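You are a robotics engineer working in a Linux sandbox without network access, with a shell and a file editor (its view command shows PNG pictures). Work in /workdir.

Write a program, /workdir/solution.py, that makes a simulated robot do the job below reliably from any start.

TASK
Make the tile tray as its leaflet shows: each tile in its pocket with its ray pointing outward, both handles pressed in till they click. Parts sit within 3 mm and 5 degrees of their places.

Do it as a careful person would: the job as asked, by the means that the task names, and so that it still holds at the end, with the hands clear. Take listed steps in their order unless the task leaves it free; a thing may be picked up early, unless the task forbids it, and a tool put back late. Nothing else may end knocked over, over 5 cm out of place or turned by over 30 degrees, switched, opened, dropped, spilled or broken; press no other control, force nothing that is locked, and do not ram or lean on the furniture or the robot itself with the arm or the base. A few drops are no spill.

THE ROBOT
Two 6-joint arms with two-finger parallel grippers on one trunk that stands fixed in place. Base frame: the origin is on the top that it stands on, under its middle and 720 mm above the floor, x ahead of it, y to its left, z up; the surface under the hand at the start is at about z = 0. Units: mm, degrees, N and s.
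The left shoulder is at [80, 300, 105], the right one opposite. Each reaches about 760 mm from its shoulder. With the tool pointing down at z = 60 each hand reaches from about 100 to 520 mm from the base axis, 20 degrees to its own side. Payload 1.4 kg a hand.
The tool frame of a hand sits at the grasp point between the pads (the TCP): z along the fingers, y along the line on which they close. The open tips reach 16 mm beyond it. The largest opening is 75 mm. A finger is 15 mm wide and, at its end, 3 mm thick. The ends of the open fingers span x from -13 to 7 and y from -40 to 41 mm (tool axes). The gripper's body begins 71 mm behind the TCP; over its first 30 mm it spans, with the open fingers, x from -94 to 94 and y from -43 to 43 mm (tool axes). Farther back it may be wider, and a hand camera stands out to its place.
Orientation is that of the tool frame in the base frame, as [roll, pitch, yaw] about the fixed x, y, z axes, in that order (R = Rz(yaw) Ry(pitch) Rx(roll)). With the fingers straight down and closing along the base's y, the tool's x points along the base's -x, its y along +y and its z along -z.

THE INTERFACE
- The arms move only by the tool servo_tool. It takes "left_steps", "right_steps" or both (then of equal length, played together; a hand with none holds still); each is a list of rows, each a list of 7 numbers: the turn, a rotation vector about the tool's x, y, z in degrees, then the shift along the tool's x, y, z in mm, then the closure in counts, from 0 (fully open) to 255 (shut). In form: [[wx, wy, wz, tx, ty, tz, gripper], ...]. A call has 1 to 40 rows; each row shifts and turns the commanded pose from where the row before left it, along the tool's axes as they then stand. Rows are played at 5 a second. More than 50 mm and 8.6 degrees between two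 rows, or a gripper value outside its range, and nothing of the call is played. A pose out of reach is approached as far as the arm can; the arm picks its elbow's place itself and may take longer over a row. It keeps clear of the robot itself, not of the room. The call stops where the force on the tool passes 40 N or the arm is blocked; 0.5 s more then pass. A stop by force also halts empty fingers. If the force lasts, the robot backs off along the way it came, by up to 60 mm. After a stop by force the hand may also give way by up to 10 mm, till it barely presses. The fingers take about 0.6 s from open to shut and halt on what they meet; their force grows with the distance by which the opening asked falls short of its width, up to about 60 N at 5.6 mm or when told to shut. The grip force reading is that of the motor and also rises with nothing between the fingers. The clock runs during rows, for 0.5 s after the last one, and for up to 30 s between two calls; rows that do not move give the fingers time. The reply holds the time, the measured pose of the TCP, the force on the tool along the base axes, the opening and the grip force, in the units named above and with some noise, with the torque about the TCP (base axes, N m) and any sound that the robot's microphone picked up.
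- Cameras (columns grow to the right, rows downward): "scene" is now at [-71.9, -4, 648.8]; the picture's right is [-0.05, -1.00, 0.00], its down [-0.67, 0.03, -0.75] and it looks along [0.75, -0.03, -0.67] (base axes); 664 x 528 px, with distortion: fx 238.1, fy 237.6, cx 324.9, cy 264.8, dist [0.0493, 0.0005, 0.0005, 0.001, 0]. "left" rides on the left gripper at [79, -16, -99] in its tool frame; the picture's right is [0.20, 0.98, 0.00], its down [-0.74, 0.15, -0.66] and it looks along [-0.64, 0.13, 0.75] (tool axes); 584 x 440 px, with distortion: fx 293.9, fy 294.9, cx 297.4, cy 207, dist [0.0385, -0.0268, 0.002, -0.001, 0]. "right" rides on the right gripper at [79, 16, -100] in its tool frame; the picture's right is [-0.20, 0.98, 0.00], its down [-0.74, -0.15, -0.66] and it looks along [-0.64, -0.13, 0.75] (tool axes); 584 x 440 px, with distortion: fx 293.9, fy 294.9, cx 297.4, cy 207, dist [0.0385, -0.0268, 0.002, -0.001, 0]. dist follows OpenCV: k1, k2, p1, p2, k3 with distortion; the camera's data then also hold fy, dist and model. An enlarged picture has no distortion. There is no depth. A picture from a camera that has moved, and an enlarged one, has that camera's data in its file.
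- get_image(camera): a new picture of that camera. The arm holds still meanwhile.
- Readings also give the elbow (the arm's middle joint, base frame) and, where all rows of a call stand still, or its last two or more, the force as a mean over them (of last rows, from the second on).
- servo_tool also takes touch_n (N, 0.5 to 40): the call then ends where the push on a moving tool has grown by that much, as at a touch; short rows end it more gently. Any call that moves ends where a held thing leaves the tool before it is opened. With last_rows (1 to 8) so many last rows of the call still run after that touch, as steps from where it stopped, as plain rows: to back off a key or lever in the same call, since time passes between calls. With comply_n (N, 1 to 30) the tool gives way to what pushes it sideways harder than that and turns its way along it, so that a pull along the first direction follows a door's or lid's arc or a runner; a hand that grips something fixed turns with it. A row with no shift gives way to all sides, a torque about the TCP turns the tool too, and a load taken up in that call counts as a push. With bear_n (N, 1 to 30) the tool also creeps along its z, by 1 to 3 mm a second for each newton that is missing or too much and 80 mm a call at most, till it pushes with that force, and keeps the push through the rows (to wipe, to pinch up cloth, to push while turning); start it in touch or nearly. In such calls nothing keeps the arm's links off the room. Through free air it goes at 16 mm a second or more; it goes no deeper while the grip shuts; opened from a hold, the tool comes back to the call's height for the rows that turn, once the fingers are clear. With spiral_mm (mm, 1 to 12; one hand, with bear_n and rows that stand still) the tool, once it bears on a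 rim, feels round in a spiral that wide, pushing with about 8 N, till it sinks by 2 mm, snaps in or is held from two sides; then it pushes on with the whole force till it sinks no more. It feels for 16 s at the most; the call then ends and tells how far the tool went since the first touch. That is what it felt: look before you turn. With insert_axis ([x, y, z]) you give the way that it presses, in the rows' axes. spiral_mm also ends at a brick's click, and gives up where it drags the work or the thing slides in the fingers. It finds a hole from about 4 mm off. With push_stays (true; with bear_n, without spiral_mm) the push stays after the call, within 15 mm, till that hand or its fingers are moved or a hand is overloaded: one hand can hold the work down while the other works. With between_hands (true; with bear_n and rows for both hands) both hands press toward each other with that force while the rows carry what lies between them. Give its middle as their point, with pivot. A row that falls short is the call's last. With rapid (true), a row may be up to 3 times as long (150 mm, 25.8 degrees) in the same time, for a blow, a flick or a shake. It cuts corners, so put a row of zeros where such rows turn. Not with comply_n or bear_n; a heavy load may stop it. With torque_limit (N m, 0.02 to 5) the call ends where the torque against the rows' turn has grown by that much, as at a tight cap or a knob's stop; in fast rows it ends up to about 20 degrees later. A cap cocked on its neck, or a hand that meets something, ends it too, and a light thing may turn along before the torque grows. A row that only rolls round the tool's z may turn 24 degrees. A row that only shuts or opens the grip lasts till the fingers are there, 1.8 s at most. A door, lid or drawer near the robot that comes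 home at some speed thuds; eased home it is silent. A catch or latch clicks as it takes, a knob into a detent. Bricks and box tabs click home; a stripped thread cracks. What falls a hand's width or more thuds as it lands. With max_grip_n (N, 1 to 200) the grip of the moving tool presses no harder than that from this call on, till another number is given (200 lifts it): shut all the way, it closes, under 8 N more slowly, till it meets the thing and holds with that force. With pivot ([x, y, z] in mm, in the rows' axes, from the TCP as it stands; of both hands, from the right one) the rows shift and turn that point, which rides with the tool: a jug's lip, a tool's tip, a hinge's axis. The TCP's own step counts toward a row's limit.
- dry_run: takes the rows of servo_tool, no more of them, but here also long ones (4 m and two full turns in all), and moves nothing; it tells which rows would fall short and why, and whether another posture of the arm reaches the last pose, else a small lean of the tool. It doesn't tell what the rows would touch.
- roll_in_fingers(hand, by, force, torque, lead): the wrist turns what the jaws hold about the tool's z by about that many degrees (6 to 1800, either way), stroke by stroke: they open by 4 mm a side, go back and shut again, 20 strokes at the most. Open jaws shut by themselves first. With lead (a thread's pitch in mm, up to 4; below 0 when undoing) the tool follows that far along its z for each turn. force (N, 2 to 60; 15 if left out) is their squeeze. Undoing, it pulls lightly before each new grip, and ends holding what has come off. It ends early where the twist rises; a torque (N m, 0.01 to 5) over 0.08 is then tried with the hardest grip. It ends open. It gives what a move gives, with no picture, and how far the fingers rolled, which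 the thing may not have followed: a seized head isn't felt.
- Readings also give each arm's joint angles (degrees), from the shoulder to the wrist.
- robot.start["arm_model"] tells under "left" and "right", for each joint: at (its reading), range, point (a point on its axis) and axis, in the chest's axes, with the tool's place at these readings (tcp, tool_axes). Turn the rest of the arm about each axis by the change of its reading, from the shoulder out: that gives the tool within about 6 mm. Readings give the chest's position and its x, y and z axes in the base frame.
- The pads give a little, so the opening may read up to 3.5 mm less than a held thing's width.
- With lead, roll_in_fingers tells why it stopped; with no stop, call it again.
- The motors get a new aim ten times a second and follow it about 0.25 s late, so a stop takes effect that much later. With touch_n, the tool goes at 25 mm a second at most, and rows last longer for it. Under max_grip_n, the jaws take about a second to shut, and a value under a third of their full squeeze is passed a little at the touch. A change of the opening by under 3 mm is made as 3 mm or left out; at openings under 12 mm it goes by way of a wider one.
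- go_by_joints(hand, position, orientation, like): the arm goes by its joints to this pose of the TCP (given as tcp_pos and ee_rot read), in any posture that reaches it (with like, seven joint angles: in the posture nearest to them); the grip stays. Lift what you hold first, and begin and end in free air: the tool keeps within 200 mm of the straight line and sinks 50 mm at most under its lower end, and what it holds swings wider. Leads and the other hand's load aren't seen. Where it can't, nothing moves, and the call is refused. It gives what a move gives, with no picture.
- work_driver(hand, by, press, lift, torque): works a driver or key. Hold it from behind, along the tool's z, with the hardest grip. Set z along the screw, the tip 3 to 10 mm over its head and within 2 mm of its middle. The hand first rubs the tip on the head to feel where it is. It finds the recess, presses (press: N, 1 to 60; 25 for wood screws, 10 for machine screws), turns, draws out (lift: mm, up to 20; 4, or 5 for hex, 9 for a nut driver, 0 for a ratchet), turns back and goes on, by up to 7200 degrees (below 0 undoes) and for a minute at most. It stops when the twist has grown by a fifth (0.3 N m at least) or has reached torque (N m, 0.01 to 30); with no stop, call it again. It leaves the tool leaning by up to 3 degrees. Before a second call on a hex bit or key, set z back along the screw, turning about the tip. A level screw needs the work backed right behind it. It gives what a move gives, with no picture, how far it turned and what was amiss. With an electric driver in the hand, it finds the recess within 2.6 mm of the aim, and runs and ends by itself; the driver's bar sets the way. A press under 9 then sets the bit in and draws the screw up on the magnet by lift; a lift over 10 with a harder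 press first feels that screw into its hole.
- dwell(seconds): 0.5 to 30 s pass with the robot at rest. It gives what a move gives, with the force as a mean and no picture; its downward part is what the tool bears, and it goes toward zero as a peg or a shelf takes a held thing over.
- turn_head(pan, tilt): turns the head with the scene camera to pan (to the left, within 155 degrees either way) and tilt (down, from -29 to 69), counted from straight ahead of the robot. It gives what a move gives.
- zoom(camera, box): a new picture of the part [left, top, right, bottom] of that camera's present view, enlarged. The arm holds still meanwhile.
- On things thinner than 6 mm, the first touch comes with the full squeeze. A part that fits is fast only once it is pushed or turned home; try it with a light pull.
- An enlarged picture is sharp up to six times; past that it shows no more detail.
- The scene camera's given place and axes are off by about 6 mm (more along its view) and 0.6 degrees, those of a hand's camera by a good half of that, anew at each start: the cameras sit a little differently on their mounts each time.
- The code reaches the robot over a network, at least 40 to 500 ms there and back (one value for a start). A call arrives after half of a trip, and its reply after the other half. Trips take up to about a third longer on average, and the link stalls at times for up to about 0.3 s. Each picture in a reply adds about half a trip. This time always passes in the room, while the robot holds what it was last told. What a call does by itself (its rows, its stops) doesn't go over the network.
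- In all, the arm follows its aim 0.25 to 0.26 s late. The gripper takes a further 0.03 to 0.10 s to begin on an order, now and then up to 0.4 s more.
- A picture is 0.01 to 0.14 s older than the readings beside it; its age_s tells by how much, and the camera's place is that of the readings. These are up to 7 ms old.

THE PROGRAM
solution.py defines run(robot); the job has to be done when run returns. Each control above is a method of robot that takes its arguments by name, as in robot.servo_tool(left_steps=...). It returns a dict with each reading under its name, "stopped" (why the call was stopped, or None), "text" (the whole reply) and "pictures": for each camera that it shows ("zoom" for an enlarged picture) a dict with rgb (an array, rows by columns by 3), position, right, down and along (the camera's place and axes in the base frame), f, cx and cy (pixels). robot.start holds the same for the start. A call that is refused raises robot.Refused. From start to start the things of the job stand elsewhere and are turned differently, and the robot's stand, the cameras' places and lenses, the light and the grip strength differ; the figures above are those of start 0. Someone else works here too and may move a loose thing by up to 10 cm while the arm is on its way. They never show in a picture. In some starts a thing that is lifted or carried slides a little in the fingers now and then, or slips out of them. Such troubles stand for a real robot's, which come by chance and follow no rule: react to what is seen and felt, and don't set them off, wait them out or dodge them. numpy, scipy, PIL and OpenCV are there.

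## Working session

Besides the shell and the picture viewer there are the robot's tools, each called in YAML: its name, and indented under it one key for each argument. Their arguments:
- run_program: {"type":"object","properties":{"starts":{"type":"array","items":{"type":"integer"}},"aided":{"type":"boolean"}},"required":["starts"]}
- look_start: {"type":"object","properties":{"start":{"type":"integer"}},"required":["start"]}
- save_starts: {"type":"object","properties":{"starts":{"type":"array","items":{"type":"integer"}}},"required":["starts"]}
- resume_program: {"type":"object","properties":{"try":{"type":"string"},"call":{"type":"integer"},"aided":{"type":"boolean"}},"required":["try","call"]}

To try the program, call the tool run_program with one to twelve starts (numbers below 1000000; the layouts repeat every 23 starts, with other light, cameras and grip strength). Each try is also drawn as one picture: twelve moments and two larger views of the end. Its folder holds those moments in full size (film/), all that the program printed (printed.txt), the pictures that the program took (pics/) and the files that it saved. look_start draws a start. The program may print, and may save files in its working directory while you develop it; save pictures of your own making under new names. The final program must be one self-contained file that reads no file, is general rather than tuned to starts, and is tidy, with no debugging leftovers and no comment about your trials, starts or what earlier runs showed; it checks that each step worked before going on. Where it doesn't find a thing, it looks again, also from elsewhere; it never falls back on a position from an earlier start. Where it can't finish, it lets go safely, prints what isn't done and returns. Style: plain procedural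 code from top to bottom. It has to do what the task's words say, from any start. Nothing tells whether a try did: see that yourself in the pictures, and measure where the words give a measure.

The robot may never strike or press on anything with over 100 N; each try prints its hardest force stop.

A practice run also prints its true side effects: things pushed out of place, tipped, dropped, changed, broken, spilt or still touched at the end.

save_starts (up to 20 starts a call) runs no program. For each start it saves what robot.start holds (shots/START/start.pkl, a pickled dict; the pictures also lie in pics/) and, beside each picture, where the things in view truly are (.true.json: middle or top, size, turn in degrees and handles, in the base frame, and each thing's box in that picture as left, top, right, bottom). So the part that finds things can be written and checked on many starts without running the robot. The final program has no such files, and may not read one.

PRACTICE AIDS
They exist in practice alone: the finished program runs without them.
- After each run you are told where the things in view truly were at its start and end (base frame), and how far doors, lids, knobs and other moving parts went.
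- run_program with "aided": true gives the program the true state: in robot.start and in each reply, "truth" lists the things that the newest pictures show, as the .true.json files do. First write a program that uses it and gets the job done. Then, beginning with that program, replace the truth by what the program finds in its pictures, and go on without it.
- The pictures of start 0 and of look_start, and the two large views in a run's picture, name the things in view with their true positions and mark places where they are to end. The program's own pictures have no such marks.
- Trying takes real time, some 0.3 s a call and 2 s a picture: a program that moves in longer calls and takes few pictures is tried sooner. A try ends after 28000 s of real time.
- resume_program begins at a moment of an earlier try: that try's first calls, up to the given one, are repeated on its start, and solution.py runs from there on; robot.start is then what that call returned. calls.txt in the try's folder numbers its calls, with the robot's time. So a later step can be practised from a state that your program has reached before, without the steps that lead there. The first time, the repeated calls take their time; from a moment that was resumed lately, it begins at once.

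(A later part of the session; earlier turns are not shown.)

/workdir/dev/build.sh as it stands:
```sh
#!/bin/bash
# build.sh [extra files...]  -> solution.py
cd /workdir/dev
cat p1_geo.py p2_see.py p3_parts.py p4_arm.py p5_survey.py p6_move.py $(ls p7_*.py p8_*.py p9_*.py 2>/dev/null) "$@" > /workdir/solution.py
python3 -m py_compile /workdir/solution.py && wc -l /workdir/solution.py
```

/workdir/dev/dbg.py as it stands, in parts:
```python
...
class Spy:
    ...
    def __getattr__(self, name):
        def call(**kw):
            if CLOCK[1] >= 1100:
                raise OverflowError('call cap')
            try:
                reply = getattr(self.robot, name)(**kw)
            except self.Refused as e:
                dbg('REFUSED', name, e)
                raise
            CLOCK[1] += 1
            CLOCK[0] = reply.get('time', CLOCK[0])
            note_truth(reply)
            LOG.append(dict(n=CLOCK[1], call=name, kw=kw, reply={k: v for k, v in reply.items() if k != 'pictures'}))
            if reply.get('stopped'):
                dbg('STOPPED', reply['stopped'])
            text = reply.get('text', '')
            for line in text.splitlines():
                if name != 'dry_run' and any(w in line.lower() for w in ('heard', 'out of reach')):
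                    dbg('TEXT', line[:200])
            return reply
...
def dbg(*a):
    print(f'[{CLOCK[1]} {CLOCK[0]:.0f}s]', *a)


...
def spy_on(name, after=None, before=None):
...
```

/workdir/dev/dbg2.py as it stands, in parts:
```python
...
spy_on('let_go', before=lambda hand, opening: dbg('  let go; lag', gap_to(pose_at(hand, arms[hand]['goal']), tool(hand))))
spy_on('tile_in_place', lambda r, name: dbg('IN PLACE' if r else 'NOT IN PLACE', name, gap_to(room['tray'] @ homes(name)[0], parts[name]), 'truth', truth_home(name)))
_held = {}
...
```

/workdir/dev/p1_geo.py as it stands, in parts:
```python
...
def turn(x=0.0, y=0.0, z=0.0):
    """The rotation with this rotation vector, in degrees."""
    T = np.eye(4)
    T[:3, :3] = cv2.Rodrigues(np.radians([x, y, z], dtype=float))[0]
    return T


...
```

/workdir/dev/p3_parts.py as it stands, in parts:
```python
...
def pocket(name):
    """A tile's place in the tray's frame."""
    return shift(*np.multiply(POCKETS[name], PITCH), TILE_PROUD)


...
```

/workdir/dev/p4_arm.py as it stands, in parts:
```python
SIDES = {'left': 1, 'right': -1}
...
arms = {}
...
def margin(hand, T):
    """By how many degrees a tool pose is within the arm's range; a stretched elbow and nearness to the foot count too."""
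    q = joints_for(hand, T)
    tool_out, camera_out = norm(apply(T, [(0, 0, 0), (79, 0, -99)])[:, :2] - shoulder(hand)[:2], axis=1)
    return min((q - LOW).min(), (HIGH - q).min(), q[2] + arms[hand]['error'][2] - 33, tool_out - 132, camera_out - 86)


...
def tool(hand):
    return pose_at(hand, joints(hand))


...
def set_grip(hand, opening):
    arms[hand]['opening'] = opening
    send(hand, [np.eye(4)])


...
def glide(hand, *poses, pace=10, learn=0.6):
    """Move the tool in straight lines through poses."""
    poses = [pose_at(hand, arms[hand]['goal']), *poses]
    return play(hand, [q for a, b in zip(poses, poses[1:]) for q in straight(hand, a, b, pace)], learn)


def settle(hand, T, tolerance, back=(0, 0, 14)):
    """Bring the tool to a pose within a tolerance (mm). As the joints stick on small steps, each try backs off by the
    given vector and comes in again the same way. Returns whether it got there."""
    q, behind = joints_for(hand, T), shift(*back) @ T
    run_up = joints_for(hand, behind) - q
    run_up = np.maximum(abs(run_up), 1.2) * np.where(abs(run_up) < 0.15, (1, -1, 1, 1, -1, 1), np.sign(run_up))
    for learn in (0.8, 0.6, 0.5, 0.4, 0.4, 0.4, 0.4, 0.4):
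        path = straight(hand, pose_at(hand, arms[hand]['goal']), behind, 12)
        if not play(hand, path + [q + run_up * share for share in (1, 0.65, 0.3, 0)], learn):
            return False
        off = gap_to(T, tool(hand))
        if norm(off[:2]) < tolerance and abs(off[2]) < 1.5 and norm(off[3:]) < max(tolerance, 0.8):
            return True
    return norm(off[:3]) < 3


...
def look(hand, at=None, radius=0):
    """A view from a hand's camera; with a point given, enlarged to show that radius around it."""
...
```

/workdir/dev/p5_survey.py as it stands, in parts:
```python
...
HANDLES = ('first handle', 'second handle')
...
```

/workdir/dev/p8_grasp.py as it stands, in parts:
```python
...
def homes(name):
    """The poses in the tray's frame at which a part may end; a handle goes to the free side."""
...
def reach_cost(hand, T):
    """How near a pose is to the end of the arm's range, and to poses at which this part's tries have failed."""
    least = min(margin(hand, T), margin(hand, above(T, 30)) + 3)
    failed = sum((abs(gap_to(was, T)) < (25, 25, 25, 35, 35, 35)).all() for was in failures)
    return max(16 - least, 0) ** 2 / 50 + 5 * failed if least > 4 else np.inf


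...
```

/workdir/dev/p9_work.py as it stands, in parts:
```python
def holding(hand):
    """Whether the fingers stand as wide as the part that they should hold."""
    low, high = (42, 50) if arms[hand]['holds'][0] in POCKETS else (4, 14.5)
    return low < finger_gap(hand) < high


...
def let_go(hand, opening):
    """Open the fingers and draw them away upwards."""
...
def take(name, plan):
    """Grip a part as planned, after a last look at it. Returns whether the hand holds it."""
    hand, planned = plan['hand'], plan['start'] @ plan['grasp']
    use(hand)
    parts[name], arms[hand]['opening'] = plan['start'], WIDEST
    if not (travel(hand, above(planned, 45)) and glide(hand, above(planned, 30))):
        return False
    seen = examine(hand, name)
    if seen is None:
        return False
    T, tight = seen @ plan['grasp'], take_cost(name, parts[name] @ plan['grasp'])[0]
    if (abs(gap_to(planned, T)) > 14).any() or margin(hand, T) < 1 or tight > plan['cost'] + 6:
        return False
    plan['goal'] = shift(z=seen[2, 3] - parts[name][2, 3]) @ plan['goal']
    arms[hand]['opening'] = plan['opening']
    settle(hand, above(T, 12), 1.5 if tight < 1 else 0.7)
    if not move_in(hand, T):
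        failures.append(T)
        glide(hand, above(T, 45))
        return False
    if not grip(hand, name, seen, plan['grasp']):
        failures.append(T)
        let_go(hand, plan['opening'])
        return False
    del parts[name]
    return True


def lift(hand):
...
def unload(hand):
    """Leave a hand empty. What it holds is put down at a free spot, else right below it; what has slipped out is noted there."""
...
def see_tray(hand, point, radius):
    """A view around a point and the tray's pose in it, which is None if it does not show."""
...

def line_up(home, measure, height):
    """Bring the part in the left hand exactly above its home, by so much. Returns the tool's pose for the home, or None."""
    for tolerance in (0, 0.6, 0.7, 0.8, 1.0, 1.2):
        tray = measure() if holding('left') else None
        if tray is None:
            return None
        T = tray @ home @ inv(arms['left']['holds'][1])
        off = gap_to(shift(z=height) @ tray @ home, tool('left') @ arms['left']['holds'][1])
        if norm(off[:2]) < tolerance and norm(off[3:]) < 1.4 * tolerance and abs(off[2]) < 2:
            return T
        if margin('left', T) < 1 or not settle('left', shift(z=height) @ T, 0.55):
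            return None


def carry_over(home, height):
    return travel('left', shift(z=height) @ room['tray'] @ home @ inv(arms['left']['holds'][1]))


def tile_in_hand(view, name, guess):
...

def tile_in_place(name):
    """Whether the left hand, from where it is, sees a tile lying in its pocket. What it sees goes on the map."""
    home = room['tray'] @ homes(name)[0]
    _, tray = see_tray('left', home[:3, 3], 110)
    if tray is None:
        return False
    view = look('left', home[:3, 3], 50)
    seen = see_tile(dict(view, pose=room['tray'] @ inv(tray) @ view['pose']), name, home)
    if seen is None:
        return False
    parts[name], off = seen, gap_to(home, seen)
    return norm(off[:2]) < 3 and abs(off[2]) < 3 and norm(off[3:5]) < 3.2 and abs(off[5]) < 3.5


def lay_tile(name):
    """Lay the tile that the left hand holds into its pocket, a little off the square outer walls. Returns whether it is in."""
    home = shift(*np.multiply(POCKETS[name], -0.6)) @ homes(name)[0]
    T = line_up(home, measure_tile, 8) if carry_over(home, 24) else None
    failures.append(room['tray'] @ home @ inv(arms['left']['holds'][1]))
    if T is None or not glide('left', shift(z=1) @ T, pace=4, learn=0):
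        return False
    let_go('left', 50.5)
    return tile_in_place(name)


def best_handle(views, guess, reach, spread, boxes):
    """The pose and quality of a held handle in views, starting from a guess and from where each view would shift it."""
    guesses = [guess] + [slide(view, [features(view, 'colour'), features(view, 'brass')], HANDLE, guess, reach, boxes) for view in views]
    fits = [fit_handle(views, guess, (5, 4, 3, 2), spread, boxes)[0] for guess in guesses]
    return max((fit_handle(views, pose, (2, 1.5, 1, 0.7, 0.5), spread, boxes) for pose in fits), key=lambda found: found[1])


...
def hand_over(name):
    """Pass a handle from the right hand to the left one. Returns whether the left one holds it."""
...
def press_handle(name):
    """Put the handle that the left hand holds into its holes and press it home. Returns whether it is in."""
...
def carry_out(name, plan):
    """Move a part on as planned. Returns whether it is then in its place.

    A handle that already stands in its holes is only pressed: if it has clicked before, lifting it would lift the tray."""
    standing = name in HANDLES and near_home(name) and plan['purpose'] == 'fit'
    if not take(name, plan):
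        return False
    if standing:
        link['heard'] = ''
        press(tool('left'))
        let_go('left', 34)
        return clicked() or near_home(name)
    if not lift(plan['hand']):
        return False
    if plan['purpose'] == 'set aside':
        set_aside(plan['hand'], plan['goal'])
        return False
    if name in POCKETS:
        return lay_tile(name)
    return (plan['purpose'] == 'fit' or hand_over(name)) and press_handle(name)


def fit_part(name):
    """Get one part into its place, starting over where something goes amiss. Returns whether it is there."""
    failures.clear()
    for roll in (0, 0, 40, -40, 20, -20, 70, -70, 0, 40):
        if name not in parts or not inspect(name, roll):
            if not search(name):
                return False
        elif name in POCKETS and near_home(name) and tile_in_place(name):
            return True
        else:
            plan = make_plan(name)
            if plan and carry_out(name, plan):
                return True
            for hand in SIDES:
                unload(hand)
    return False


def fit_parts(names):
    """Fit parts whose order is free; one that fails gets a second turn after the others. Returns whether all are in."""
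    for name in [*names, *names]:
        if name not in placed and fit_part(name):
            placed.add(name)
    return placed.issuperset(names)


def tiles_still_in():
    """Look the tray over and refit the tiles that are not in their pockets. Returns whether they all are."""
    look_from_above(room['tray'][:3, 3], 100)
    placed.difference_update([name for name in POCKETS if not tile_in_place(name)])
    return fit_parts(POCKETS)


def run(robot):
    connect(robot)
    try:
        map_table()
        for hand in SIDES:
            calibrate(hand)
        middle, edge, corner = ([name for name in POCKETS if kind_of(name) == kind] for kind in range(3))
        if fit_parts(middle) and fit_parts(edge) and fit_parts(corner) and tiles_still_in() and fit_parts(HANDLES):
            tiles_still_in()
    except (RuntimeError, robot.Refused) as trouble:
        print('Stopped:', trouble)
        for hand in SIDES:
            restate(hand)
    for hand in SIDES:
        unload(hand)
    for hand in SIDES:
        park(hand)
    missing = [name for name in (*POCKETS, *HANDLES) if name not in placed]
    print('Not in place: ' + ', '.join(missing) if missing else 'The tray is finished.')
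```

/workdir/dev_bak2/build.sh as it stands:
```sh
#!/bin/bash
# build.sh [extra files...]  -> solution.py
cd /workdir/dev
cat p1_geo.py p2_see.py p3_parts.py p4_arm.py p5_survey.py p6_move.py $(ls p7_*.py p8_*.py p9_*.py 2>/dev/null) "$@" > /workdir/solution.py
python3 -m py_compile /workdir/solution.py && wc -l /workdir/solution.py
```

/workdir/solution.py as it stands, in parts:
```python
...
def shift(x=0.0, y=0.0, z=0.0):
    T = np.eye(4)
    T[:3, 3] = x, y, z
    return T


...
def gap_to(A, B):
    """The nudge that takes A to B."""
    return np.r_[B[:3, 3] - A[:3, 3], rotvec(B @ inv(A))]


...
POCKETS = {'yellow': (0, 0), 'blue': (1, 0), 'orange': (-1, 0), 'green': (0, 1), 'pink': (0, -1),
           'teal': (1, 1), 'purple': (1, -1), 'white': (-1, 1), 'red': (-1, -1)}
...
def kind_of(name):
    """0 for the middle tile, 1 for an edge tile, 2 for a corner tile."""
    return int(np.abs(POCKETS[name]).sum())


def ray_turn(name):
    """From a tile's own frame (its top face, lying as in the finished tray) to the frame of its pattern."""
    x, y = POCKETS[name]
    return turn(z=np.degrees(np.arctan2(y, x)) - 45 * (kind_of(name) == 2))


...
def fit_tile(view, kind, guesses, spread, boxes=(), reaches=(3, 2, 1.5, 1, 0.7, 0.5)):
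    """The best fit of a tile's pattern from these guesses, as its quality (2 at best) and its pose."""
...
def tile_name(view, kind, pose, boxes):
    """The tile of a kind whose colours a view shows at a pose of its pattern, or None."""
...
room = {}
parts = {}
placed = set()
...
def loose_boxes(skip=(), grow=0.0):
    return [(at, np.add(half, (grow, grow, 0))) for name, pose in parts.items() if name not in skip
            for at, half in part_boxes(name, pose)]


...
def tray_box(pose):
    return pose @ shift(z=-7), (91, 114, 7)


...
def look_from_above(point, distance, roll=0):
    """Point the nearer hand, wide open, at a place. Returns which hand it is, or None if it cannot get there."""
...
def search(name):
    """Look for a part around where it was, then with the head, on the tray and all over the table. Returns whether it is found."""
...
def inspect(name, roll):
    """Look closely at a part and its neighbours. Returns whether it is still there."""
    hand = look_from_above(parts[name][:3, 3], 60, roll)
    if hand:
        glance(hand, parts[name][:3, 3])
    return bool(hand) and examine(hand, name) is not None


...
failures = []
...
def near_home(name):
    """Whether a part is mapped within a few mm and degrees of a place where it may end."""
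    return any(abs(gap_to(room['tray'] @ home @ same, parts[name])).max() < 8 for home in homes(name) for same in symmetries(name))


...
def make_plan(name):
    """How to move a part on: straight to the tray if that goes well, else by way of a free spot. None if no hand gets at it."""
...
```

```bash
cd /workdir/dev; grep -n "np.clip(arm\['bias'\]" ../runs/019_start9/solution.py; python3 - <<'E'
p=open('p4_arm.py').read()
p=p.replace('''    given vector and comes in again the same way. Returns whether it got there."""''','''    given vector and comes in again the same way. Returns False if the arm is stopped."""''')
p=p.replace('''            return True
    return norm(off[:3]) < 3
''','''            break
    return True
''')
open('p4_arm.py','w').write(p)

p=open('p9_work.py').read()
a=p.index('def line_up');b=p.index('def carry_over')
p=p[:a]+'''def line_up(home, measure, height):
    """Bring the part in the left hand exactly above its home, by so much. Returns the tool's pose for the home, or None."""
    for tolerance in (0, 0.6, 0.6, 0.7, 0.8, 1.0, 1.2, 1.5, 2.0):
        if not holding('left'):
            return None
        tray = measure()
        if tray is None:
            glide('left', shift(z=5) @ tool('left'))
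            continue
        T = tray @ home @ inv(arms['left']['holds'][1])
        off = gap_to(shift(z=height) @ tray @ home, tool('left') @ arms['left']['holds'][1])
        if norm(off[:2]) < tolerance and norm(off[3:]) < 1.4 * tolerance and abs(off[2]) < 2:
            return T
        if margin('left', T) < 1 or not settle('left', shift(z=height) @ T, max(tolerance - 0.15, 0.55)):
            return None


'''+p[b:]
a=p.index('def tile_in_place');b=p.index('def best_handle')
p=p[:a]+'''def tile_in_place(name):
    """Whether the left hand, from where it is, sees a tile lying flat in its pocket."""
    home, kind = room['tray'] @ pocket(name) @ ray_turn(name), kind_of(name)
    _, tray = see_tray('left', home[:3, 3], 110)
    if tray is None:
        return False
    view, boxes = look('left', home[:3, 3], 50), loose_boxes([name]) + [tray_box(room['tray'])]
    view['pose'] = room['tray'] @ inv(tray) @ view['pose']
    quality, pose = fit_tile(view, kind, [home], (2, 2, 0.02, 2, 2, 2), boxes, (2, 1.5, 1, 0.7, 0.5))
    if not quality or tile_name(view, kind, pose, boxes) != name:
        return False
    off = gap_to(home, pose)
    return norm(off[:2]) < 2.8 and norm(off[3:5]) < 3.4 and abs(off[5]) < 3


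def lay_tile(name):
    """Lay the tile that the left hand holds into its pocket, a little off the square outer walls. Returns whether it is in."""
    home = shift(*np.multiply(POCKETS[name], -0.6)) @ pocket(name)
    T = line_up(home, measure_tile, 8) if carry_over(home, 24) else None
    if T is None or not glide('left', shift(z=1) @ T, pace=4, learn=0):
        return False
    let_go('left', 50.5)
    return tile_in_place(name)


'''+p[b:]
a=p.index('def fit_part(');b=p.index('def run(')
p=p[:a]+'''def fit_part(name):
    """Get one part into its place, starting over where something goes amiss. Returns whether it is there."""
    failures.clear()
    for roll in (0, 0, 40, -40, 20, -20, 70, -70, 0, 40):
        if name not in parts or not inspect(name, roll):
            if not search(name):
                return False
        elif name in POCKETS and near_home(name) and tile_in_place(name):
            return True
        else:
            plan = make_plan(name)
            if plan and carry_out(name, plan):
                return True
            for hand in SIDES:
                unload(hand)
    return False


def fit_parts(names):
    """Fit parts whose order is free; one that fails gets a second turn after the others. Returns whether all are in."""
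    for name in [*names, *names]:
        if name not in placed and fit_part(name):
            placed.add(name)
            if name in POCKETS:
                parts[name] = room['tray'] @ pocket(name)
    return placed.issuperset(names)


def tiles_still_in():
    """Look at each pocket again and refit the tiles that are not in theirs. Returns whether they all are."""
    for name in sorted(POCKETS, key=POCKETS.get):
        look_from_above(parts[name][:3, 3], 70)
        if not tile_in_place(name):
            placed.remove(name)
    return fit_parts(POCKETS)


'''+p[b:]
open('p9_work.py','w').write(p)
E
grep -n "failures" p*.py
```

```text
659:    arm['bias'] = np.clip(arm['bias'] + learn * (arm['goal'] - joints(hand)), -1.2, 1.2)
p8_grasp.py:31:failures = []
p8_grasp.py:57:    failed = sum((abs(gap_to(was, T)) < (25, 25, 25, 35, 35, 35)).all() for was in failures)
p9_work.py:54:        failures.append(T)
p9_work.py:58:        failures.append(T)
p9_work.py:312:    failures.clear()
```

```bash
cd /workdir/dev; python3 - <<'E'
p=open('p9_work.py').read()
p=p.replace("        failures.append(T)\n","")
p=p.replace('''    if not take(name, plan):
        return False
''','''    if not take(name, plan):
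        tried.append(plan['start'] @ plan['grasp'])
        return False
''')
p=p.replace('''    if name in POCKETS:
        return lay_tile(name)
    return (plan['purpose'] == 'fit' or hand_over(name)) and press_handle(name)''','''    if plan['purpose'] == 'hand over':
        return hand_over(name) and press_handle(name)
    tried.append(plan['goal'] @ plan['grasp'])
    return lay_tile(name) if name in POCKETS else press_handle(name)''')
p=p.replace("failures.clear()","tried.clear()")
open('p9_work.py','w').write(p)
p=open('p8_grasp.py').read()
p=p.replace("failures = []","tried = []").replace("for was in failures","for was in tried").replace("and to poses at which this part's tries have failed","and to poses already tried in vain for this part")
open('p8_grasp.py','w').write(p)
p=open('dbg2.py').read()
p=p.replace("gap_to(room['tray'] @ homes(name)[0], parts[name]), 'truth'","_fit.get('r'), 'truth'")
p+='''_fit = {}
spy_on('fit_tile', lambda r, view, kind, guesses, *a: _fit.update(r=(round(float(r[0]), 2), None if r[1] is None else gap_to(guesses[0], r[1]))))
spy_on('fit_tray', lambda r, *a: r[1] < 0.6 and dbg('  low tray share', round(float(r[1]), 2)))
'''
open('dbg2.py','w').write(p)
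E
cat > x6.py <<'E'


# experiment: mis-seat and drop parts over the tray
_line_up = line_up
_count = {}
WRONG = {'yellow': (0, 0, 7), 'blue': (3.5, 0, 0), 'orange': (0, 7, 0), 'green': (0, 2.8, 0), 'teal': (3.2, 3.2, 0), 'white': (1, 0, 5), 'red': (0, -3.2, 0)}
DROP = {'pink': (20, 25, 25), 'purple': (-45, 40, 30), 'first handle': (10, -1, 8), 'second handle': (5, 50, 40)}


def line_up(home, measure, height):
    T = _line_up(home, measure, height)
    name = arms['left']['holds'][0]
    _count[name] = _count.get(name, 0) + 1
    if T is not None and _count[name] == 1:
        at = (T @ arms['left']['holds'][1])[:3, 3]
        if name in WRONG:
            x, y, a = WRONG[name]
            T = shift(x, y, 4.5) @ shift(*at) @ turn(z=a) @ shift(*-at) @ T
            settle('left', shift(z=8) @ T, 0.55)
            dbg('EXPERIMENT wrong', name)
        else:
            x, y, a = DROP[name]
            y *= -np.sign(home[1, 3]) if name in HANDLES else 1
            glide('left', shift(z=25) @ T, shift(x, y, 25) @ shift(*at) @ turn(z=a) @ shift(*-at) @ T)
            set_grip('left', 60 if name in POCKETS else 30)
            dbg('EXPERIMENT drop', name)
            return None
    return T
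E
sed -i 's/CLOCK\[1\] >= 1100/CLOCK[1] >= CAP/; s/^LOG, TRUTH, CLOCK = .*/&\nCAP = 1100/' dbg.py; echo "CAP = 1500" >> x6.py; ./build.sh dbg.py dbg2.py x6.py
```

```text
1910 /workdir/solution.py
```

run_program:
  starts: [23,29,31,33]
  aided: true

```text
start 23: the program ran to its end; ended at 2750 s after 1453 calls; force stops 1, the hardest at 40 N; side effects: none; picture: runs/021_start23/film.png
truly, at the start (base frame, mm): teal tile middle [320.0, 428.0, 15.0], turned -151.0 degrees; blue tile middle [395.0, 450.0, 15.0], turned 15.0 degrees; purple tile middle [323.0, -307.0, 15.0], turned -133.0 degrees; green tile middle [295.0, -401.0, 15.0], turned 147.0 degrees; yellow tile middle [502.0, 333.0, 15.0], turned -9.0 degrees; pink tile middle [258.0, -225.0, 15.0], turned 65.0 degrees; white tile middle [499.0, 455.0, 15.0], turned -101.0 degrees; orange tile middle [464.0, -260.0, 15.0], turned 5.0 degrees; red tile middle [403.0, 365.0, 15.0], turned -117.0 degrees; tray handle middle [450.0, 109.0, 23.0], turned 178.0 degrees; tray handle middle [395.0, -163.0, 21.0], turned 96.0 degrees; tile work board middle [355.0, 245.0, 11.0], turned -90.0 degrees; tile parts board middle [375.0, -340.0, 5.0], turned -90.0 degrees; tray frame middle [310.0, 147.0, 17.0], turned -90.0 degrees; tile tray leaflet middle [644.0, -14.0, 133.0], turned -91.0 degrees
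truly, at the end (base frame, mm): teal tile middle [374.0, 177.0, 24.0], turned -87.0 degrees; blue tile middle [377.0, 124.0, 24.0], turned -87.0 degrees; purple tile middle [380.0, 71.0, 24.0], turned -87.0 degrees; green tile middle [321.0, 174.0, 24.0], turned -87.0 degrees; yellow tile middle [324.0, 121.0, 24.0], turned -87.0 degrees; pink tile middle [327.0, 69.0, 24.0], turned -87.0 degrees; white tile middle [267.0, 172.0, 24.0], turned -87.0 degrees; orange tile middle [271.0, 118.0, 24.0], turned -87.0 degrees; red tile middle [273.0, 66.0, 24.0], turned -87.0 degrees; tray handle middle [329.0, 24.0, 36.0], turned -87.0 degrees; tray handle middle [217.0, -57.0, 6.0], turned 51.0 degrees; tile parts board middle [375.0, -340.0, 5.0], turned -90.0 degrees

start 29: the program ran to its end; ended at 1441 s after 970 calls; force stops 0; side effects: none; picture: runs/021_start29/film.png
truly, at the start (base frame, mm): teal tile middle [242.0, 635.0, 11.0], turned -97.0 degrees; blue tile middle [330.0, 565.0, 15.0], turned -177.0 degrees; purple tile middle [231.0, -287.0, 15.0], turned 107.0 degrees; green tile middle [212.0, -171.0, 15.0], turned -71.0 degrees; yellow tile middle [412.0, 478.0, 15.0], turned 167.0 degrees; pink tile middle [165.0, -24.0, 10.0], turned -23.0 degrees; white tile middle [466.0, 589.0, 14.0], turned 126.0 degrees; orange tile middle [422.0, -140.0, 15.0], turned 97.0 degrees; red tile middle [248.0, 458.0, 15.0], turned -87.0 degrees; tray handle middle [415.0, 317.0, 16.0], turned 86.0 degrees; tray handle middle [378.0, 71.0, 6.0], turned 179.0 degrees; tile parts board middle [306.0, -206.0, 5.0], turned -91.0 degrees; tile work board middle [305.0, 395.0, 11.0], turned -90.0 degrees; tray frame middle [260.0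, 297.0, 17.0], turned -90.0 degrees; order tray middle [380.0, 1030.0, 195.0], turned -90.0 degrees
truly, at the end (base frame, mm): teal tile middle [315.0, 349.0, 24.0], turned -90.0 degrees; blue tile middle [314.0, 296.0, 24.0], turned -90.0 degrees; purple tile middle [314.0, 244.0, 24.0], turned -91.0 degrees; green tile middle [262.0, 350.0, 24.0], turned -90.0 degrees; yellow tile middle [262.0, 296.0, 24.0], turned 90.0 degrees; pink tile middle [262.0, 244.0, 24.0], turned -90.0 degrees; white tile middle [207.0, 349.0, 24.0], turned -90.0 degrees; orange tile middle [207.0, 297.0, 24.0], turned -90.0 degrees; red tile middle [207.0, 241.0, 27.0], turned -90.0 degrees; tray handle middle [261.0, 395.0, 36.0], turned -91.0 degrees; tray handle middle [261.0, 199.0, 36.0], turned -90.0 degrees; tile parts board middle [306.0, -206.0, 5.0], turned -91.0 degrees

start 31: the program ran to its end; ended at 1728 s after 928 calls; force stops 0; side effects: none; picture: runs/021_start31/film.png
truly, at the start (base frame, mm): teal tile middle [295.0, 515.0, 15.0], turned -94.0 degrees; blue tile middle [387.0, 533.0, 15.0], turned 96.0 degrees; purple tile middle [378.0, -311.0, 15.0], turned 158.0 degrees; green tile middle [324.0, -147.0, 15.0], turned -9.0 degrees; yellow tile middle [485.0, 523.0, 15.0], turned 20.0 degrees; pink tile middle [459.0, -156.0, 15.0], turned 116.0 degrees; white tile middle [345.0, 436.0, 15.0], turned 29.0 degrees; orange tile middle [477.0, -269.0, 15.0], turned 54.0 degrees; red tile middle [501.0, 443.0, 15.0], turned -51.0 degrees; tray handle middle [401.0, 50.0, 6.0], turned 129.0 degrees; tray handle middle [501.0, 407.0, 16.0], turned 66.0 degrees; tile parts board middle [375.0, -240.0, 5.0], turned -90.0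 degrees; tile work board middle [355.0, 345.0, 11.0], turned -90.0 degrees; tray frame middle [310.0, 247.0, 17.0], turned -90.0 degrees
truly, at the end (base frame, mm): teal tile middle [363.0, 301.0, 24.0], turned -91.0 degrees; blue tile middle [363.0, 248.0, 24.0], turned -90.0 degrees; purple tile middle [365.0, 194.0, 24.0], turned -90.0 degrees; green tile middle [310.0, 300.0, 24.0], turned -90.0 degrees; yellow tile middle [311.0, 248.0, 24.0], turned 0.0 degrees; pink tile middle [311.0, 194.0, 24.0], turned -89.0 degrees; white tile middle [257.0, 301.0, 24.0], turned -90.0 degrees; orange tile middle [258.0, 247.0, 24.0], turned -90.0 degrees; red tile middle [258.0, 193.0, 24.0], turned -90.0 degrees; tray handle middle [311.0, 149.0, 36.0], turned -90.0 degrees; tray handle middle [310.0, 345.0, 36.0], turned 90.0 degrees; tile parts board middle [375.0, -240.0, 5.0], turned -90.0 degrees

start 33: the program ran to its end; ended at 1678 s after 1125 calls; force stops 0; side effects: none; picture: runs/021_start33/film.png
truly, at the start (base frame, mm): teal tile middle [263.0, 468.0, 15.0], turned -154.0 degrees; blue tile middle [367.0, 513.0, 15.0], turned 36.0 degrees; purple tile middle [507.0, -265.0, 15.0], turned 48.0 degrees; green tile middle [462.0, -397.0, 15.0], turned -159.0 degrees; yellow tile middle [498.0, 379.0, 15.0], turned 153.0 degrees; pink tile middle [278.0, -196.0, 15.0], turned -8.0 degrees; white tile middle [361.0, 403.0, 15.0], turned -93.0 degrees; orange tile middle [382.0, -396.0, 15.0], turned -100.0 degrees; red tile middle [281.0, 373.0, 15.0], turned -43.0 degrees; tray handle middle [460.0, 239.0, 16.0], turned 38.0 degrees; tray handle middle [467.0, -5.0, 6.0], turned 57.0 degrees; tile parts board middle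 [403.0, -334.0, 5.0], turned -93.0 degrees; tile work board middle [355.0, 295.0, 11.0], turned -90.0 degrees; tray frame middle [310.0, 197.0, 17.0], turned -90.0 degrees; tile tray leaflet middle [640.0, 60.0, 133.0], turned -90.0 degrees
truly, at the end (base frame, mm): teal tile middle [364.0, 249.0, 24.0], turned -90.0 degrees; blue tile middle [363.0, 196.0, 24.0], turned -90.0 degrees; purple tile middle [365.0, 142.0, 24.0], turned -90.0 degrees; green tile middle [310.0, 248.0, 24.0], turned -90.0 degrees; yellow tile middle [311.0, 196.0, 24.0], turned 90.0 degrees; pink tile middle [312.0, 143.0, 24.0], turned -90.0 degrees; white tile middle [258.0, 249.0, 24.0], turned -90.0 degrees; orange tile middle [257.0, 195.0, 24.0], turned -90.0 degrees; red tile middle [257.0, 143.0, 24.0], turned -90.0 degrees; tray handle middle [311.0, 294.0, 36.0], turned -90.0 degrees; tray handle middle [311.0, 98.0, 36.0], turned 90.0 degrees; tile parts board middle [403.0, -334.0, 5.0], turned -93.0 degrees
```

```bash
cd /workdir; for s in 23 29 31 33; do echo "=== $s"; grep -v "^ *$" runs/021_start$s/printed.txt | grep -E "EXPER|FAIL|UNLOAD|STOP|NOT IN|SEARCH|out of reach|ot in place|False|None|REFUSED|RESTATE|PRESS|TRAY|failed|low tray|Error|finished" | cut -c1-170 | head -70; done
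```

```text
=== 23
[63 148s] EXPERIMENT wrong yellow
[110 242s] EXPERIMENT wrong blue
[116 249s] NOT IN PLACE blue (0.0, None) truth (array([3. , 0. , 2.6]), 0.0, 6)
[121 252s] NOT IN PLACE blue (0.0, None) truth (array([3. , 0. , 2.6]), 0.0, 6)
[193 390s] EXPERIMENT wrong orange
[199 397s] NOT IN PLACE orange (0.0, None) truth (array([0. , 6. , 2.6]), -1.0, 7)
[204 400s] NOT IN PLACE orange (0.0, None) truth (array([0. , 6. , 2.6]), -1.0, 7)
[243 474s] NOT IN PLACE orange (0.0, None) truth (array([ 0. ,  0. , -0.4]), 0.0, 0)
[298 584s] EXPERIMENT wrong green
[347 680s] EXPERIMENT drop pink
[347 680s] UNLOAD left pink 60.1
[405 788s] EXPERIMENT wrong teal
[411 795s] NOT IN PLACE teal (0.0, None) truth (array([1. , 2. , 4.6]), 0.0, 8)
[416 798s] NOT IN PLACE teal (0.0, None) truth (array([1. , 2. , 4.6]), 0.0, 8)
[419 812s] TAKE FAILED teal 74.9
[424 816s] NOT IN PLACE teal (0.0, None) truth (array([1. , 2. , 4.6]), 0.0, 8)
[513 998s] EXPERIMENT drop purple
[513 998s] UNLOAD left purple 60.1
[592 1145s] EXPERIMENT wrong white
[625 1206s] EXPERIMENT wrong red
[631 1213s] NOT IN PLACE red (0.0, None) truth (array([ 0. , -3. ,  2.6]), 1.0, 6)
[636 1218s] NOT IN PLACE red (0.0, None) truth (array([ 0. , -3. ,  2.6]), 1.0, 6)
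[645 1241s]   move_in failed [-1.   1.3  4.3  0.1 -0.5 -0.1]
[646 1243s] TAKE FAILED red 54.1
[651 1247s] NOT IN PLACE red (0.0, None) truth (array([ 0. , -3. ,  2.6]), 1.0, 6)
[664 1282s]   move_in failed [ 0.8  0.1  4.3  0.2 -0.2 -0.2]
[665 1284s] TAKE FAILED red 54.1
[670 1286s] NOT IN PLACE red (0.0, None) truth (array([ 0. , -3. ,  2.6]), 1.0, 6)
[677 1308s] STOPPED stopped in row 6 (left hand): the held thing left the tool; the commanded pose is now the measured one
[677 1308s] RESTATE left
[678 1309s] RESTATE right
[679 1310s] LIFT FAILED 0.0
[679 1310s] UNLOAD left red 0.0
[684 1316s] NOT IN PLACE red (0.0, None) truth (array([-5. ,  1. ,  2.6]), 0.0, 7)
[831 1594s] EXPERIMENT drop first handle
[831 1594s] UNLOAD left first handle 30.0
[874 1668s] PRESS True [-0.6  0.7 -0.1 -2.  -1.6 -0.4] [-0.2, 1.2, 20.0] [([311.0, 49.0, 36.0], -90.0, 0), ([395.0, -163.0, 21.0], 96.0, 180)]
[963 1832s] EXPERIMENT drop second handle
[963 1832s] UNLOAD left second handle 30.0
[967 1839s]   examine left second handle None
[967 1839s] SEARCH second handle [314.  189.1  66.3]
[982 1883s] ON TRAY True
[982 1883s] SEARCH done True
[988 1895s] TAKE FAILED second handle 74.9
[996 1913s]   examine right second handle None
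[996 1913s] TAKE FAILED second handle 74.9
[1004 1932s] TAKE FAILED second handle 74.9
[1008 1940s] plan second handle [336.2 161.9  30.2] yaw 36 tilt 42 None
[1018 1962s]   grip False 0.0 [-2.7 -5.6  1.1  1.3 -0.9 -0.1]
[1021 1968s] TAKE FAILED second handle 20.1
[1031 1987s]   grip False 0.0 [ 0.6 -0.7 -0.2  0.4 -0.   0.2]
[1034 1992s] TAKE FAILED second handle 39.9
[1040 2001s] TAKE FAILED second handle 74.9
[1047 2015s] TAKE FAILED second handle 74.9
[1054 2030s] TAKE FAILED second handle 74.9
[1069 2056s]   measure None slid [ 0.  0.  0.  0. -0.  0.] at None true [([311.0, 48.0, 36.0], -90.0, 0), ([308.0, 260.0, 76.0], -62.0, 89)] [311.0, 146.0, 17.0]
[1073 2060s]   measure None slid [ 0.  0.  0.  0. -0.  0.] at None true [([311.0, 48.0, 36.0], -90.0, 0), ([307.0, 261.0, 77.0], -72.0, 89)] [311.0, 146.0, 17.0]
[1077 2063s]   measure None slid [ 0.  0.  0.  0. -0.  0.] at None true [([311.0, 48.0, 36.0], -90.0, 0), ([308.0, 261.0, 82.0], -62.0, 89)] [311.0, 146.0, 17.0]
[1081 2067s]   measure None slid [ 0.  0.  0.  0. -0.  0.] at None true [([311.0, 48.0, 36.0], -90.0, 0), ([308.0, 261.0, 85.0], -64.0, 89)] [311.0, 146.0, 17.0]
[1085 2071s]   measure None slid [ 0.  0.  0.  0. -0.  0.] at None true [([311.0, 48.0, 36.0], -90.0, 0), ([308.0, 261.0, 90.0], -64.0, 89)] [311.0, 146.0, 17.0]
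[1089 2075s]   measure None slid [ 0.  0.  0.  0. -0.  0.] at None true [([311.0, 48.0, 36.0], -90.0, 0), ([307.0, 261.0, 96.0], -58.0, 89)] [311.0, 146.0, 17.0]
[1093 2078s]   measure None slid [ 0.  0.  0.  0. -0.  0.] at None true [([311.0, 48.0, 36.0], -90.0, 0), ([307.0, 260.0, 103.0], -43.0, 89)] [311.0, 146.0, 17.0]
[1097 2082s]   measure None slid [ 0.  0.  0.  0. -0.  0.] at None true [([311.0, 48.0, 36.0], -90.0, 0), ([307.0, 260.0, 109.0], -34.0, 89)] [311.0, 146.0, 17.0]
[1101 2086s]   measure None slid [ 0.  0.  0.  0. -0.  0.] at None true [([311.0, 48.0, 36.0], -90.0, 0), ([307.0, 260.0, 115.0], -32.0, 89)] [311.0, 146.0, 17.0]
[1102 2090s]   line_up False
[1102 2090s] UNLOAD left second handle 11.9
[1260 2368s] UNLOAD left second handle 11.2
[1279 2411s] LIFT FAILED 3.0
[1279 2411s] UNLOAD right second handle 3.0
[1308 2466s]   low tray share 0.13
=== 29
[61 118s] EXPERIMENT wrong yellow
[98 177s] EXPERIMENT wrong blue
[148 266s] EXPERIMENT wrong orange
[154 272s] NOT IN PLACE orange (0.0, None) truth (array([0. , 7. , 2.6]), 0.0, 7)
[159 275s] NOT IN PLACE orange (0.0, None) truth (array([0. , 7. , 2.6]), 0.0, 7)
[211 356s] EXPERIMENT wrong green
[247 410s] EXPERIMENT drop pink
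[247 410s] UNLOAD left pink 60.2
[303 492s] EXPERIMENT wrong teal
[309 497s] NOT IN PLACE teal (0.0, None) truth (array([1. , 2. , 4.6]), 1.0, 9)
[369 597s]   low tray share 0.55
[398 639s] EXPERIMENT drop purple
[398 639s] UNLOAD left purple 60.2
[471 756s] EXPERIMENT wrong white
[502 804s] EXPERIMENT wrong red
[615 959s] EXPERIMENT drop first handle
[615 959s] UNLOAD left first handle 30.3
[650 1011s] PRESS True [ 0.5 -0.3  0.1 -0.4 -0.  -0.1] [2.5, 0.0, 12.0] [([415.0, 317.0, 16.0], 86.0, 90), ([261.0, 199.0, 36.0], -90.0, 1)]
[727 1132s] EXPERIMENT drop second handle
[727 1132s] UNLOAD left second handle 29.9
[817 1243s] PRESS False [-0.4 -0.3 -1.2  1.5 -1.1  1. ] [-0.3, -4.0, 37.5] [([261.0, 393.0, 37.0], -90.0, 6), ([261.0, 199.0, 36.0], -90.0, 0)]
[852 1275s] UNLOAD left second handle 11.2
[935 1398s] PRESS True [-0.4  1.9 -1.3  0.7  0.2 -0.4] [1.3, 0.7, 14.6] [([261.0, 395.0, 36.0], -91.0, 1), ([261.0, 199.0, 36.0], -90.0, 0)]
The tray is finished.
=== 31
[54 132s]   measure None slid [ 0.  0.  0. -0. -0.  0.] off None true [ 2.   0.  22.6]
[56 134s]   measure None slid [ 0.  0.  0. -0. -0.  0.] off None true [ 1.   1.  24.6]
[63 144s]   measure None slid [ 0.  0.  0. -0. -0. -0.] off None true [1.  0.  7.6]
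[65 146s]   measure None slid [ 0.  0.  0. -0. -0. -0.] off None true [-2.   1.   9.6]
[67 149s]   measure None slid [ 0.  0.  0. -0. -0. -0.] off None true [-1.   1.  13.6]
[69 151s]   measure None slid [ 0.  0.  0. -0. -0. -0.] off None true [ 0.   1.  19.6]
[71 153s]   measure None slid [ 0.  0.  0. -0. -0. -0.] off None true [ 0.   1.  23.6]
[73 155s]   measure None slid [ 0.  0.  0. -0. -0. -0.] off None true [ 0.   1.  29.6]
[74 157s]   line_up False
[74 157s] UNLOAD left yellow 47.1
[137 279s] EXPERIMENT wrong blue
[143 286s] NOT IN PLACE blue (1.46, array([-0.5, -0.5,  0. , -2.5, -4.3, -0.6])) truth (array([2. , 0. , 2.6]), 0.0, 6)
[196 393s] EXPERIMENT wrong orange
[202 400s] NOT IN PLACE orange (0.0, None) truth (array([1. , 6. , 2.6]), 0.0, 7)
[207 404s] NOT IN PLACE orange (0.0, None) truth (array([1. , 6. , 2.6]), 0.0, 7)
[217 430s]   move_in failed [ 0.3 -0.3  4.2  0.  -0.2 -0.2]
[218 432s] TAKE FAILED orange 54.0
[223 438s] NOT IN PLACE orange (0.0, None) truth (array([1. , 6. , 2.6]), 0.0, 7)
[293 575s] EXPERIMENT wrong green
[347 678s] EXPERIMENT drop pink
[347 678s] UNLOAD left pink 60.0
[391 754s] EXPERIMENT wrong teal
[397 760s] NOT IN PLACE teal (0.0, None) truth (array([3. , 2. , 4.6]), 0.0, 0)
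[402 763s] NOT IN PLACE teal (0.0, None) truth (array([3. , 2. , 4.6]), 0.0, 0)
[476 907s] EXPERIMENT drop purple
[476 907s] UNLOAD left purple 60.0
[517 981s] EXPERIMENT wrong white
[543 1026s] EXPERIMENT wrong red
[549 1032s] NOT IN PLACE red (1.95, array([ 1.5, -1.4,  0. , -4.8, -0.3,  0.2])) truth (array([ 0. , -3. ,  2.6]), 0.0, 6)
[652 1201s] EXPERIMENT drop first handle
[652 1201s] UNLOAD left first handle 30.0
[681 1251s] PRESS True [-0.6  0.1  0.1 -0.4 -0.9 -0.4] [1.6, -0.2, 15.2] [([310.0, 149.0, 36.0], -90.0, 0), ([501.0, 407.0, 16.0], 65.0, 90)]
[743 1375s] EXPERIMENT drop second handle
[743 1375s] UNLOAD left second handle 30.0
[747 1381s]   examine left second handle None
[747 1381s] SEARCH second handle [299.8 288.5  66.3]
[760 1420s] ON TRAY True
[760 1420s] SEARCH done True
[768 1439s] TAKE FAILED second handle 74.9
[775 1452s] TAKE FAILED second handle 74.9
[778 1457s] plan second handle [327.1 263.4  34.4] yaw -140 tilt 40 None
[848 1601s] PRESS True [-0.6 -0.7  0.1  0.2 -0.3 -0.2] [0.8, 1.5, 13.3] [([310.0, 149.0, 36.0], -90.0, 0), ([309.0, 345.0, 36.0], 90.0, 1)]
[855 1613s] NOT IN PLACE red (0.0, None) truth (array([ 0. , -3. ,  2.6]), 0.0, 6)
[884 1643s] NOT IN PLACE red (0.0, None) truth (array([ 0. , -3. ,  2.6]), 0.0, 6)
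[893 1665s] STOPPED stopped in row 6 (left hand): the held thing left the tool; the commanded pose is now the measured one
[893 1665s] RESTATE left
[894 1666s] RESTATE right
[895 1668s] LIFT FAILED 0.0
[895 1668s] UNLOAD left red 0.0
[900 1671s] NOT IN PLACE red (0.0, None) truth (array([-3. , -5. ,  4.6]), -1.0, 0)
The tray is finished.
=== 33
[69 127s] EXPERIMENT wrong yellow
[96 166s] EXPERIMENT wrong blue
[102 171s] NOT IN PLACE blue (1.61, array([ 1.5,  0.2,  0. ,  2.3, -2.6,  1. ])) truth (array([2. , 0. , 2.6]), 0.0, 6)
[107 173s] NOT IN PLACE blue (0.0, None) truth (array([2. , 0. , 2.6]), 0.0, 6)
[191 299s] EXPERIMENT wrong orange
[197 305s] NOT IN PLACE orange (0.0, None) truth (array([0. , 6. , 2.6]), -2.0, 7)
[202 307s] NOT IN PLACE orange (0.0, None) truth (array([0. , 6. , 2.6]), -2.0, 7)
[227 340s] NOT IN PLACE orange (1.5, array([-0.6,  0.1, -0. ,  0.1, -0.1, -0.5])) truth (array([-1. ,  0. , -0.4]), -1.0, 0)
[280 416s] EXPERIMENT wrong green
[286 421s] NOT IN PLACE green (1.72, array([ 0.8, -0.4,  0. ,  3.8, -1.1, -0.8])) truth (array([0. , 1. , 2.6]), -1.0, 6)
[291 426s] NOT IN PLACE green (1.68, array([ 1.2,  0.8,  0. ,  4.3, -1. , -1.5])) truth (array([0. , 1. , 2.6]), -1.0, 6)
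[331 490s] TEXT left hand out of reach, approached as far as the arm can: row 5 (row 5: the arm would meet the other arm; short by 4.0 mm and 1.0 degrees)
[331 490s] RESTATE left
[332 490s] RESTATE right
[334 492s] TEXT left hand out of reach, approached as far as the arm can: row 2 (row 2: the arm would meet the other arm; short by 3.0 mm and 0.0 degrees)
[334 492s] RESTATE left
[335 493s] RESTATE right
[336 494s]   move_in failed [ 3.5  7.2 16.2 -0.1  0.6  1.2]
[337 495s] TAKE FAILED pink 70.0
[388 577s] EXPERIMENT drop pink
[388 577s] UNLOAD left pink 60.1
[455 672s] EXPERIMENT wrong teal
[461 678s] NOT IN PLACE teal (0.0, None) truth (array([3. , 3. , 4.6]), -1.0, 0)
[465 680s]   low tray share 0.59
[466 680s] NOT IN PLACE teal (0.0, None) truth (array([3. , 3. , 4.6]), -1.0, 0)
[538 794s] EXPERIMENT drop purple
[538 794s] UNLOAD left purple 60.1
[589 859s] EXPERIMENT wrong white
[622 906s] EXPERIMENT wrong red
[628 911s] NOT IN PLACE red (1.96, array([ 1.2, -1.7, -0. , -5. , -0.5, -0.3])) truth (array([ 0. , -3. ,  2.6]), -1.0, 6)
[633 914s] NOT IN PLACE red (0.0, None) truth (array([ 0. , -3. ,  2.6]), -1.0, 6)
[712 1009s]   examine right first handle None
[712 1009s] TAKE FAILED first handle 74.9
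[716 1016s]   examine left first handle None
[716 1016s] SEARCH first handle [220.9  -4.6   6.6]
[718 1018s] SEARCH done True
[764 1085s] EXPERIMENT drop first handle
[764 1085s] UNLOAD left first handle 30.0
[844 1214s] PRESS True [-0.7  0.2  0.2 -0.  -0.2  0.2] [0.5, 1.2, 11.4] [([311.0, 294.0, 36.0], -90.0, 0), ([467.0, -5.0, 6.0], 57.0, 90)]
[899 1306s] EXPERIMENT drop second handle
[899 1306s] UNLOAD left second handle 30.0
[903 1313s]   examine left second handle None
[903 1313s] SEARCH second handle [313.6 144.7  66.2]
[918 1351s] ON TRAY False
[965 1434s] ON TRAY True
[965 1434s] SEARCH done True
[971 1440s] TAKE FAILED second handle 74.6
[974 1447s]   examine left second handle None
[974 1447s] SEARCH second handle [293.9 145.7  13.9]
[987 1479s] ON TRAY False
[1034 1561s] ON TRAY True
[1034 1561s] SEARCH done True
[1040 1570s] TAKE FAILED second handle 74.6
[1090 1639s] PRESS True [ 0.6  1.2  0.4 -0.8 -0.6 -0.2] [1.6, -0.6, 16.8] [([311.0, 294.0, 36.0], -90.0, 0), ([311.0, 98.0, 36.0], 90.0, 0)]
The tray is finished.
```

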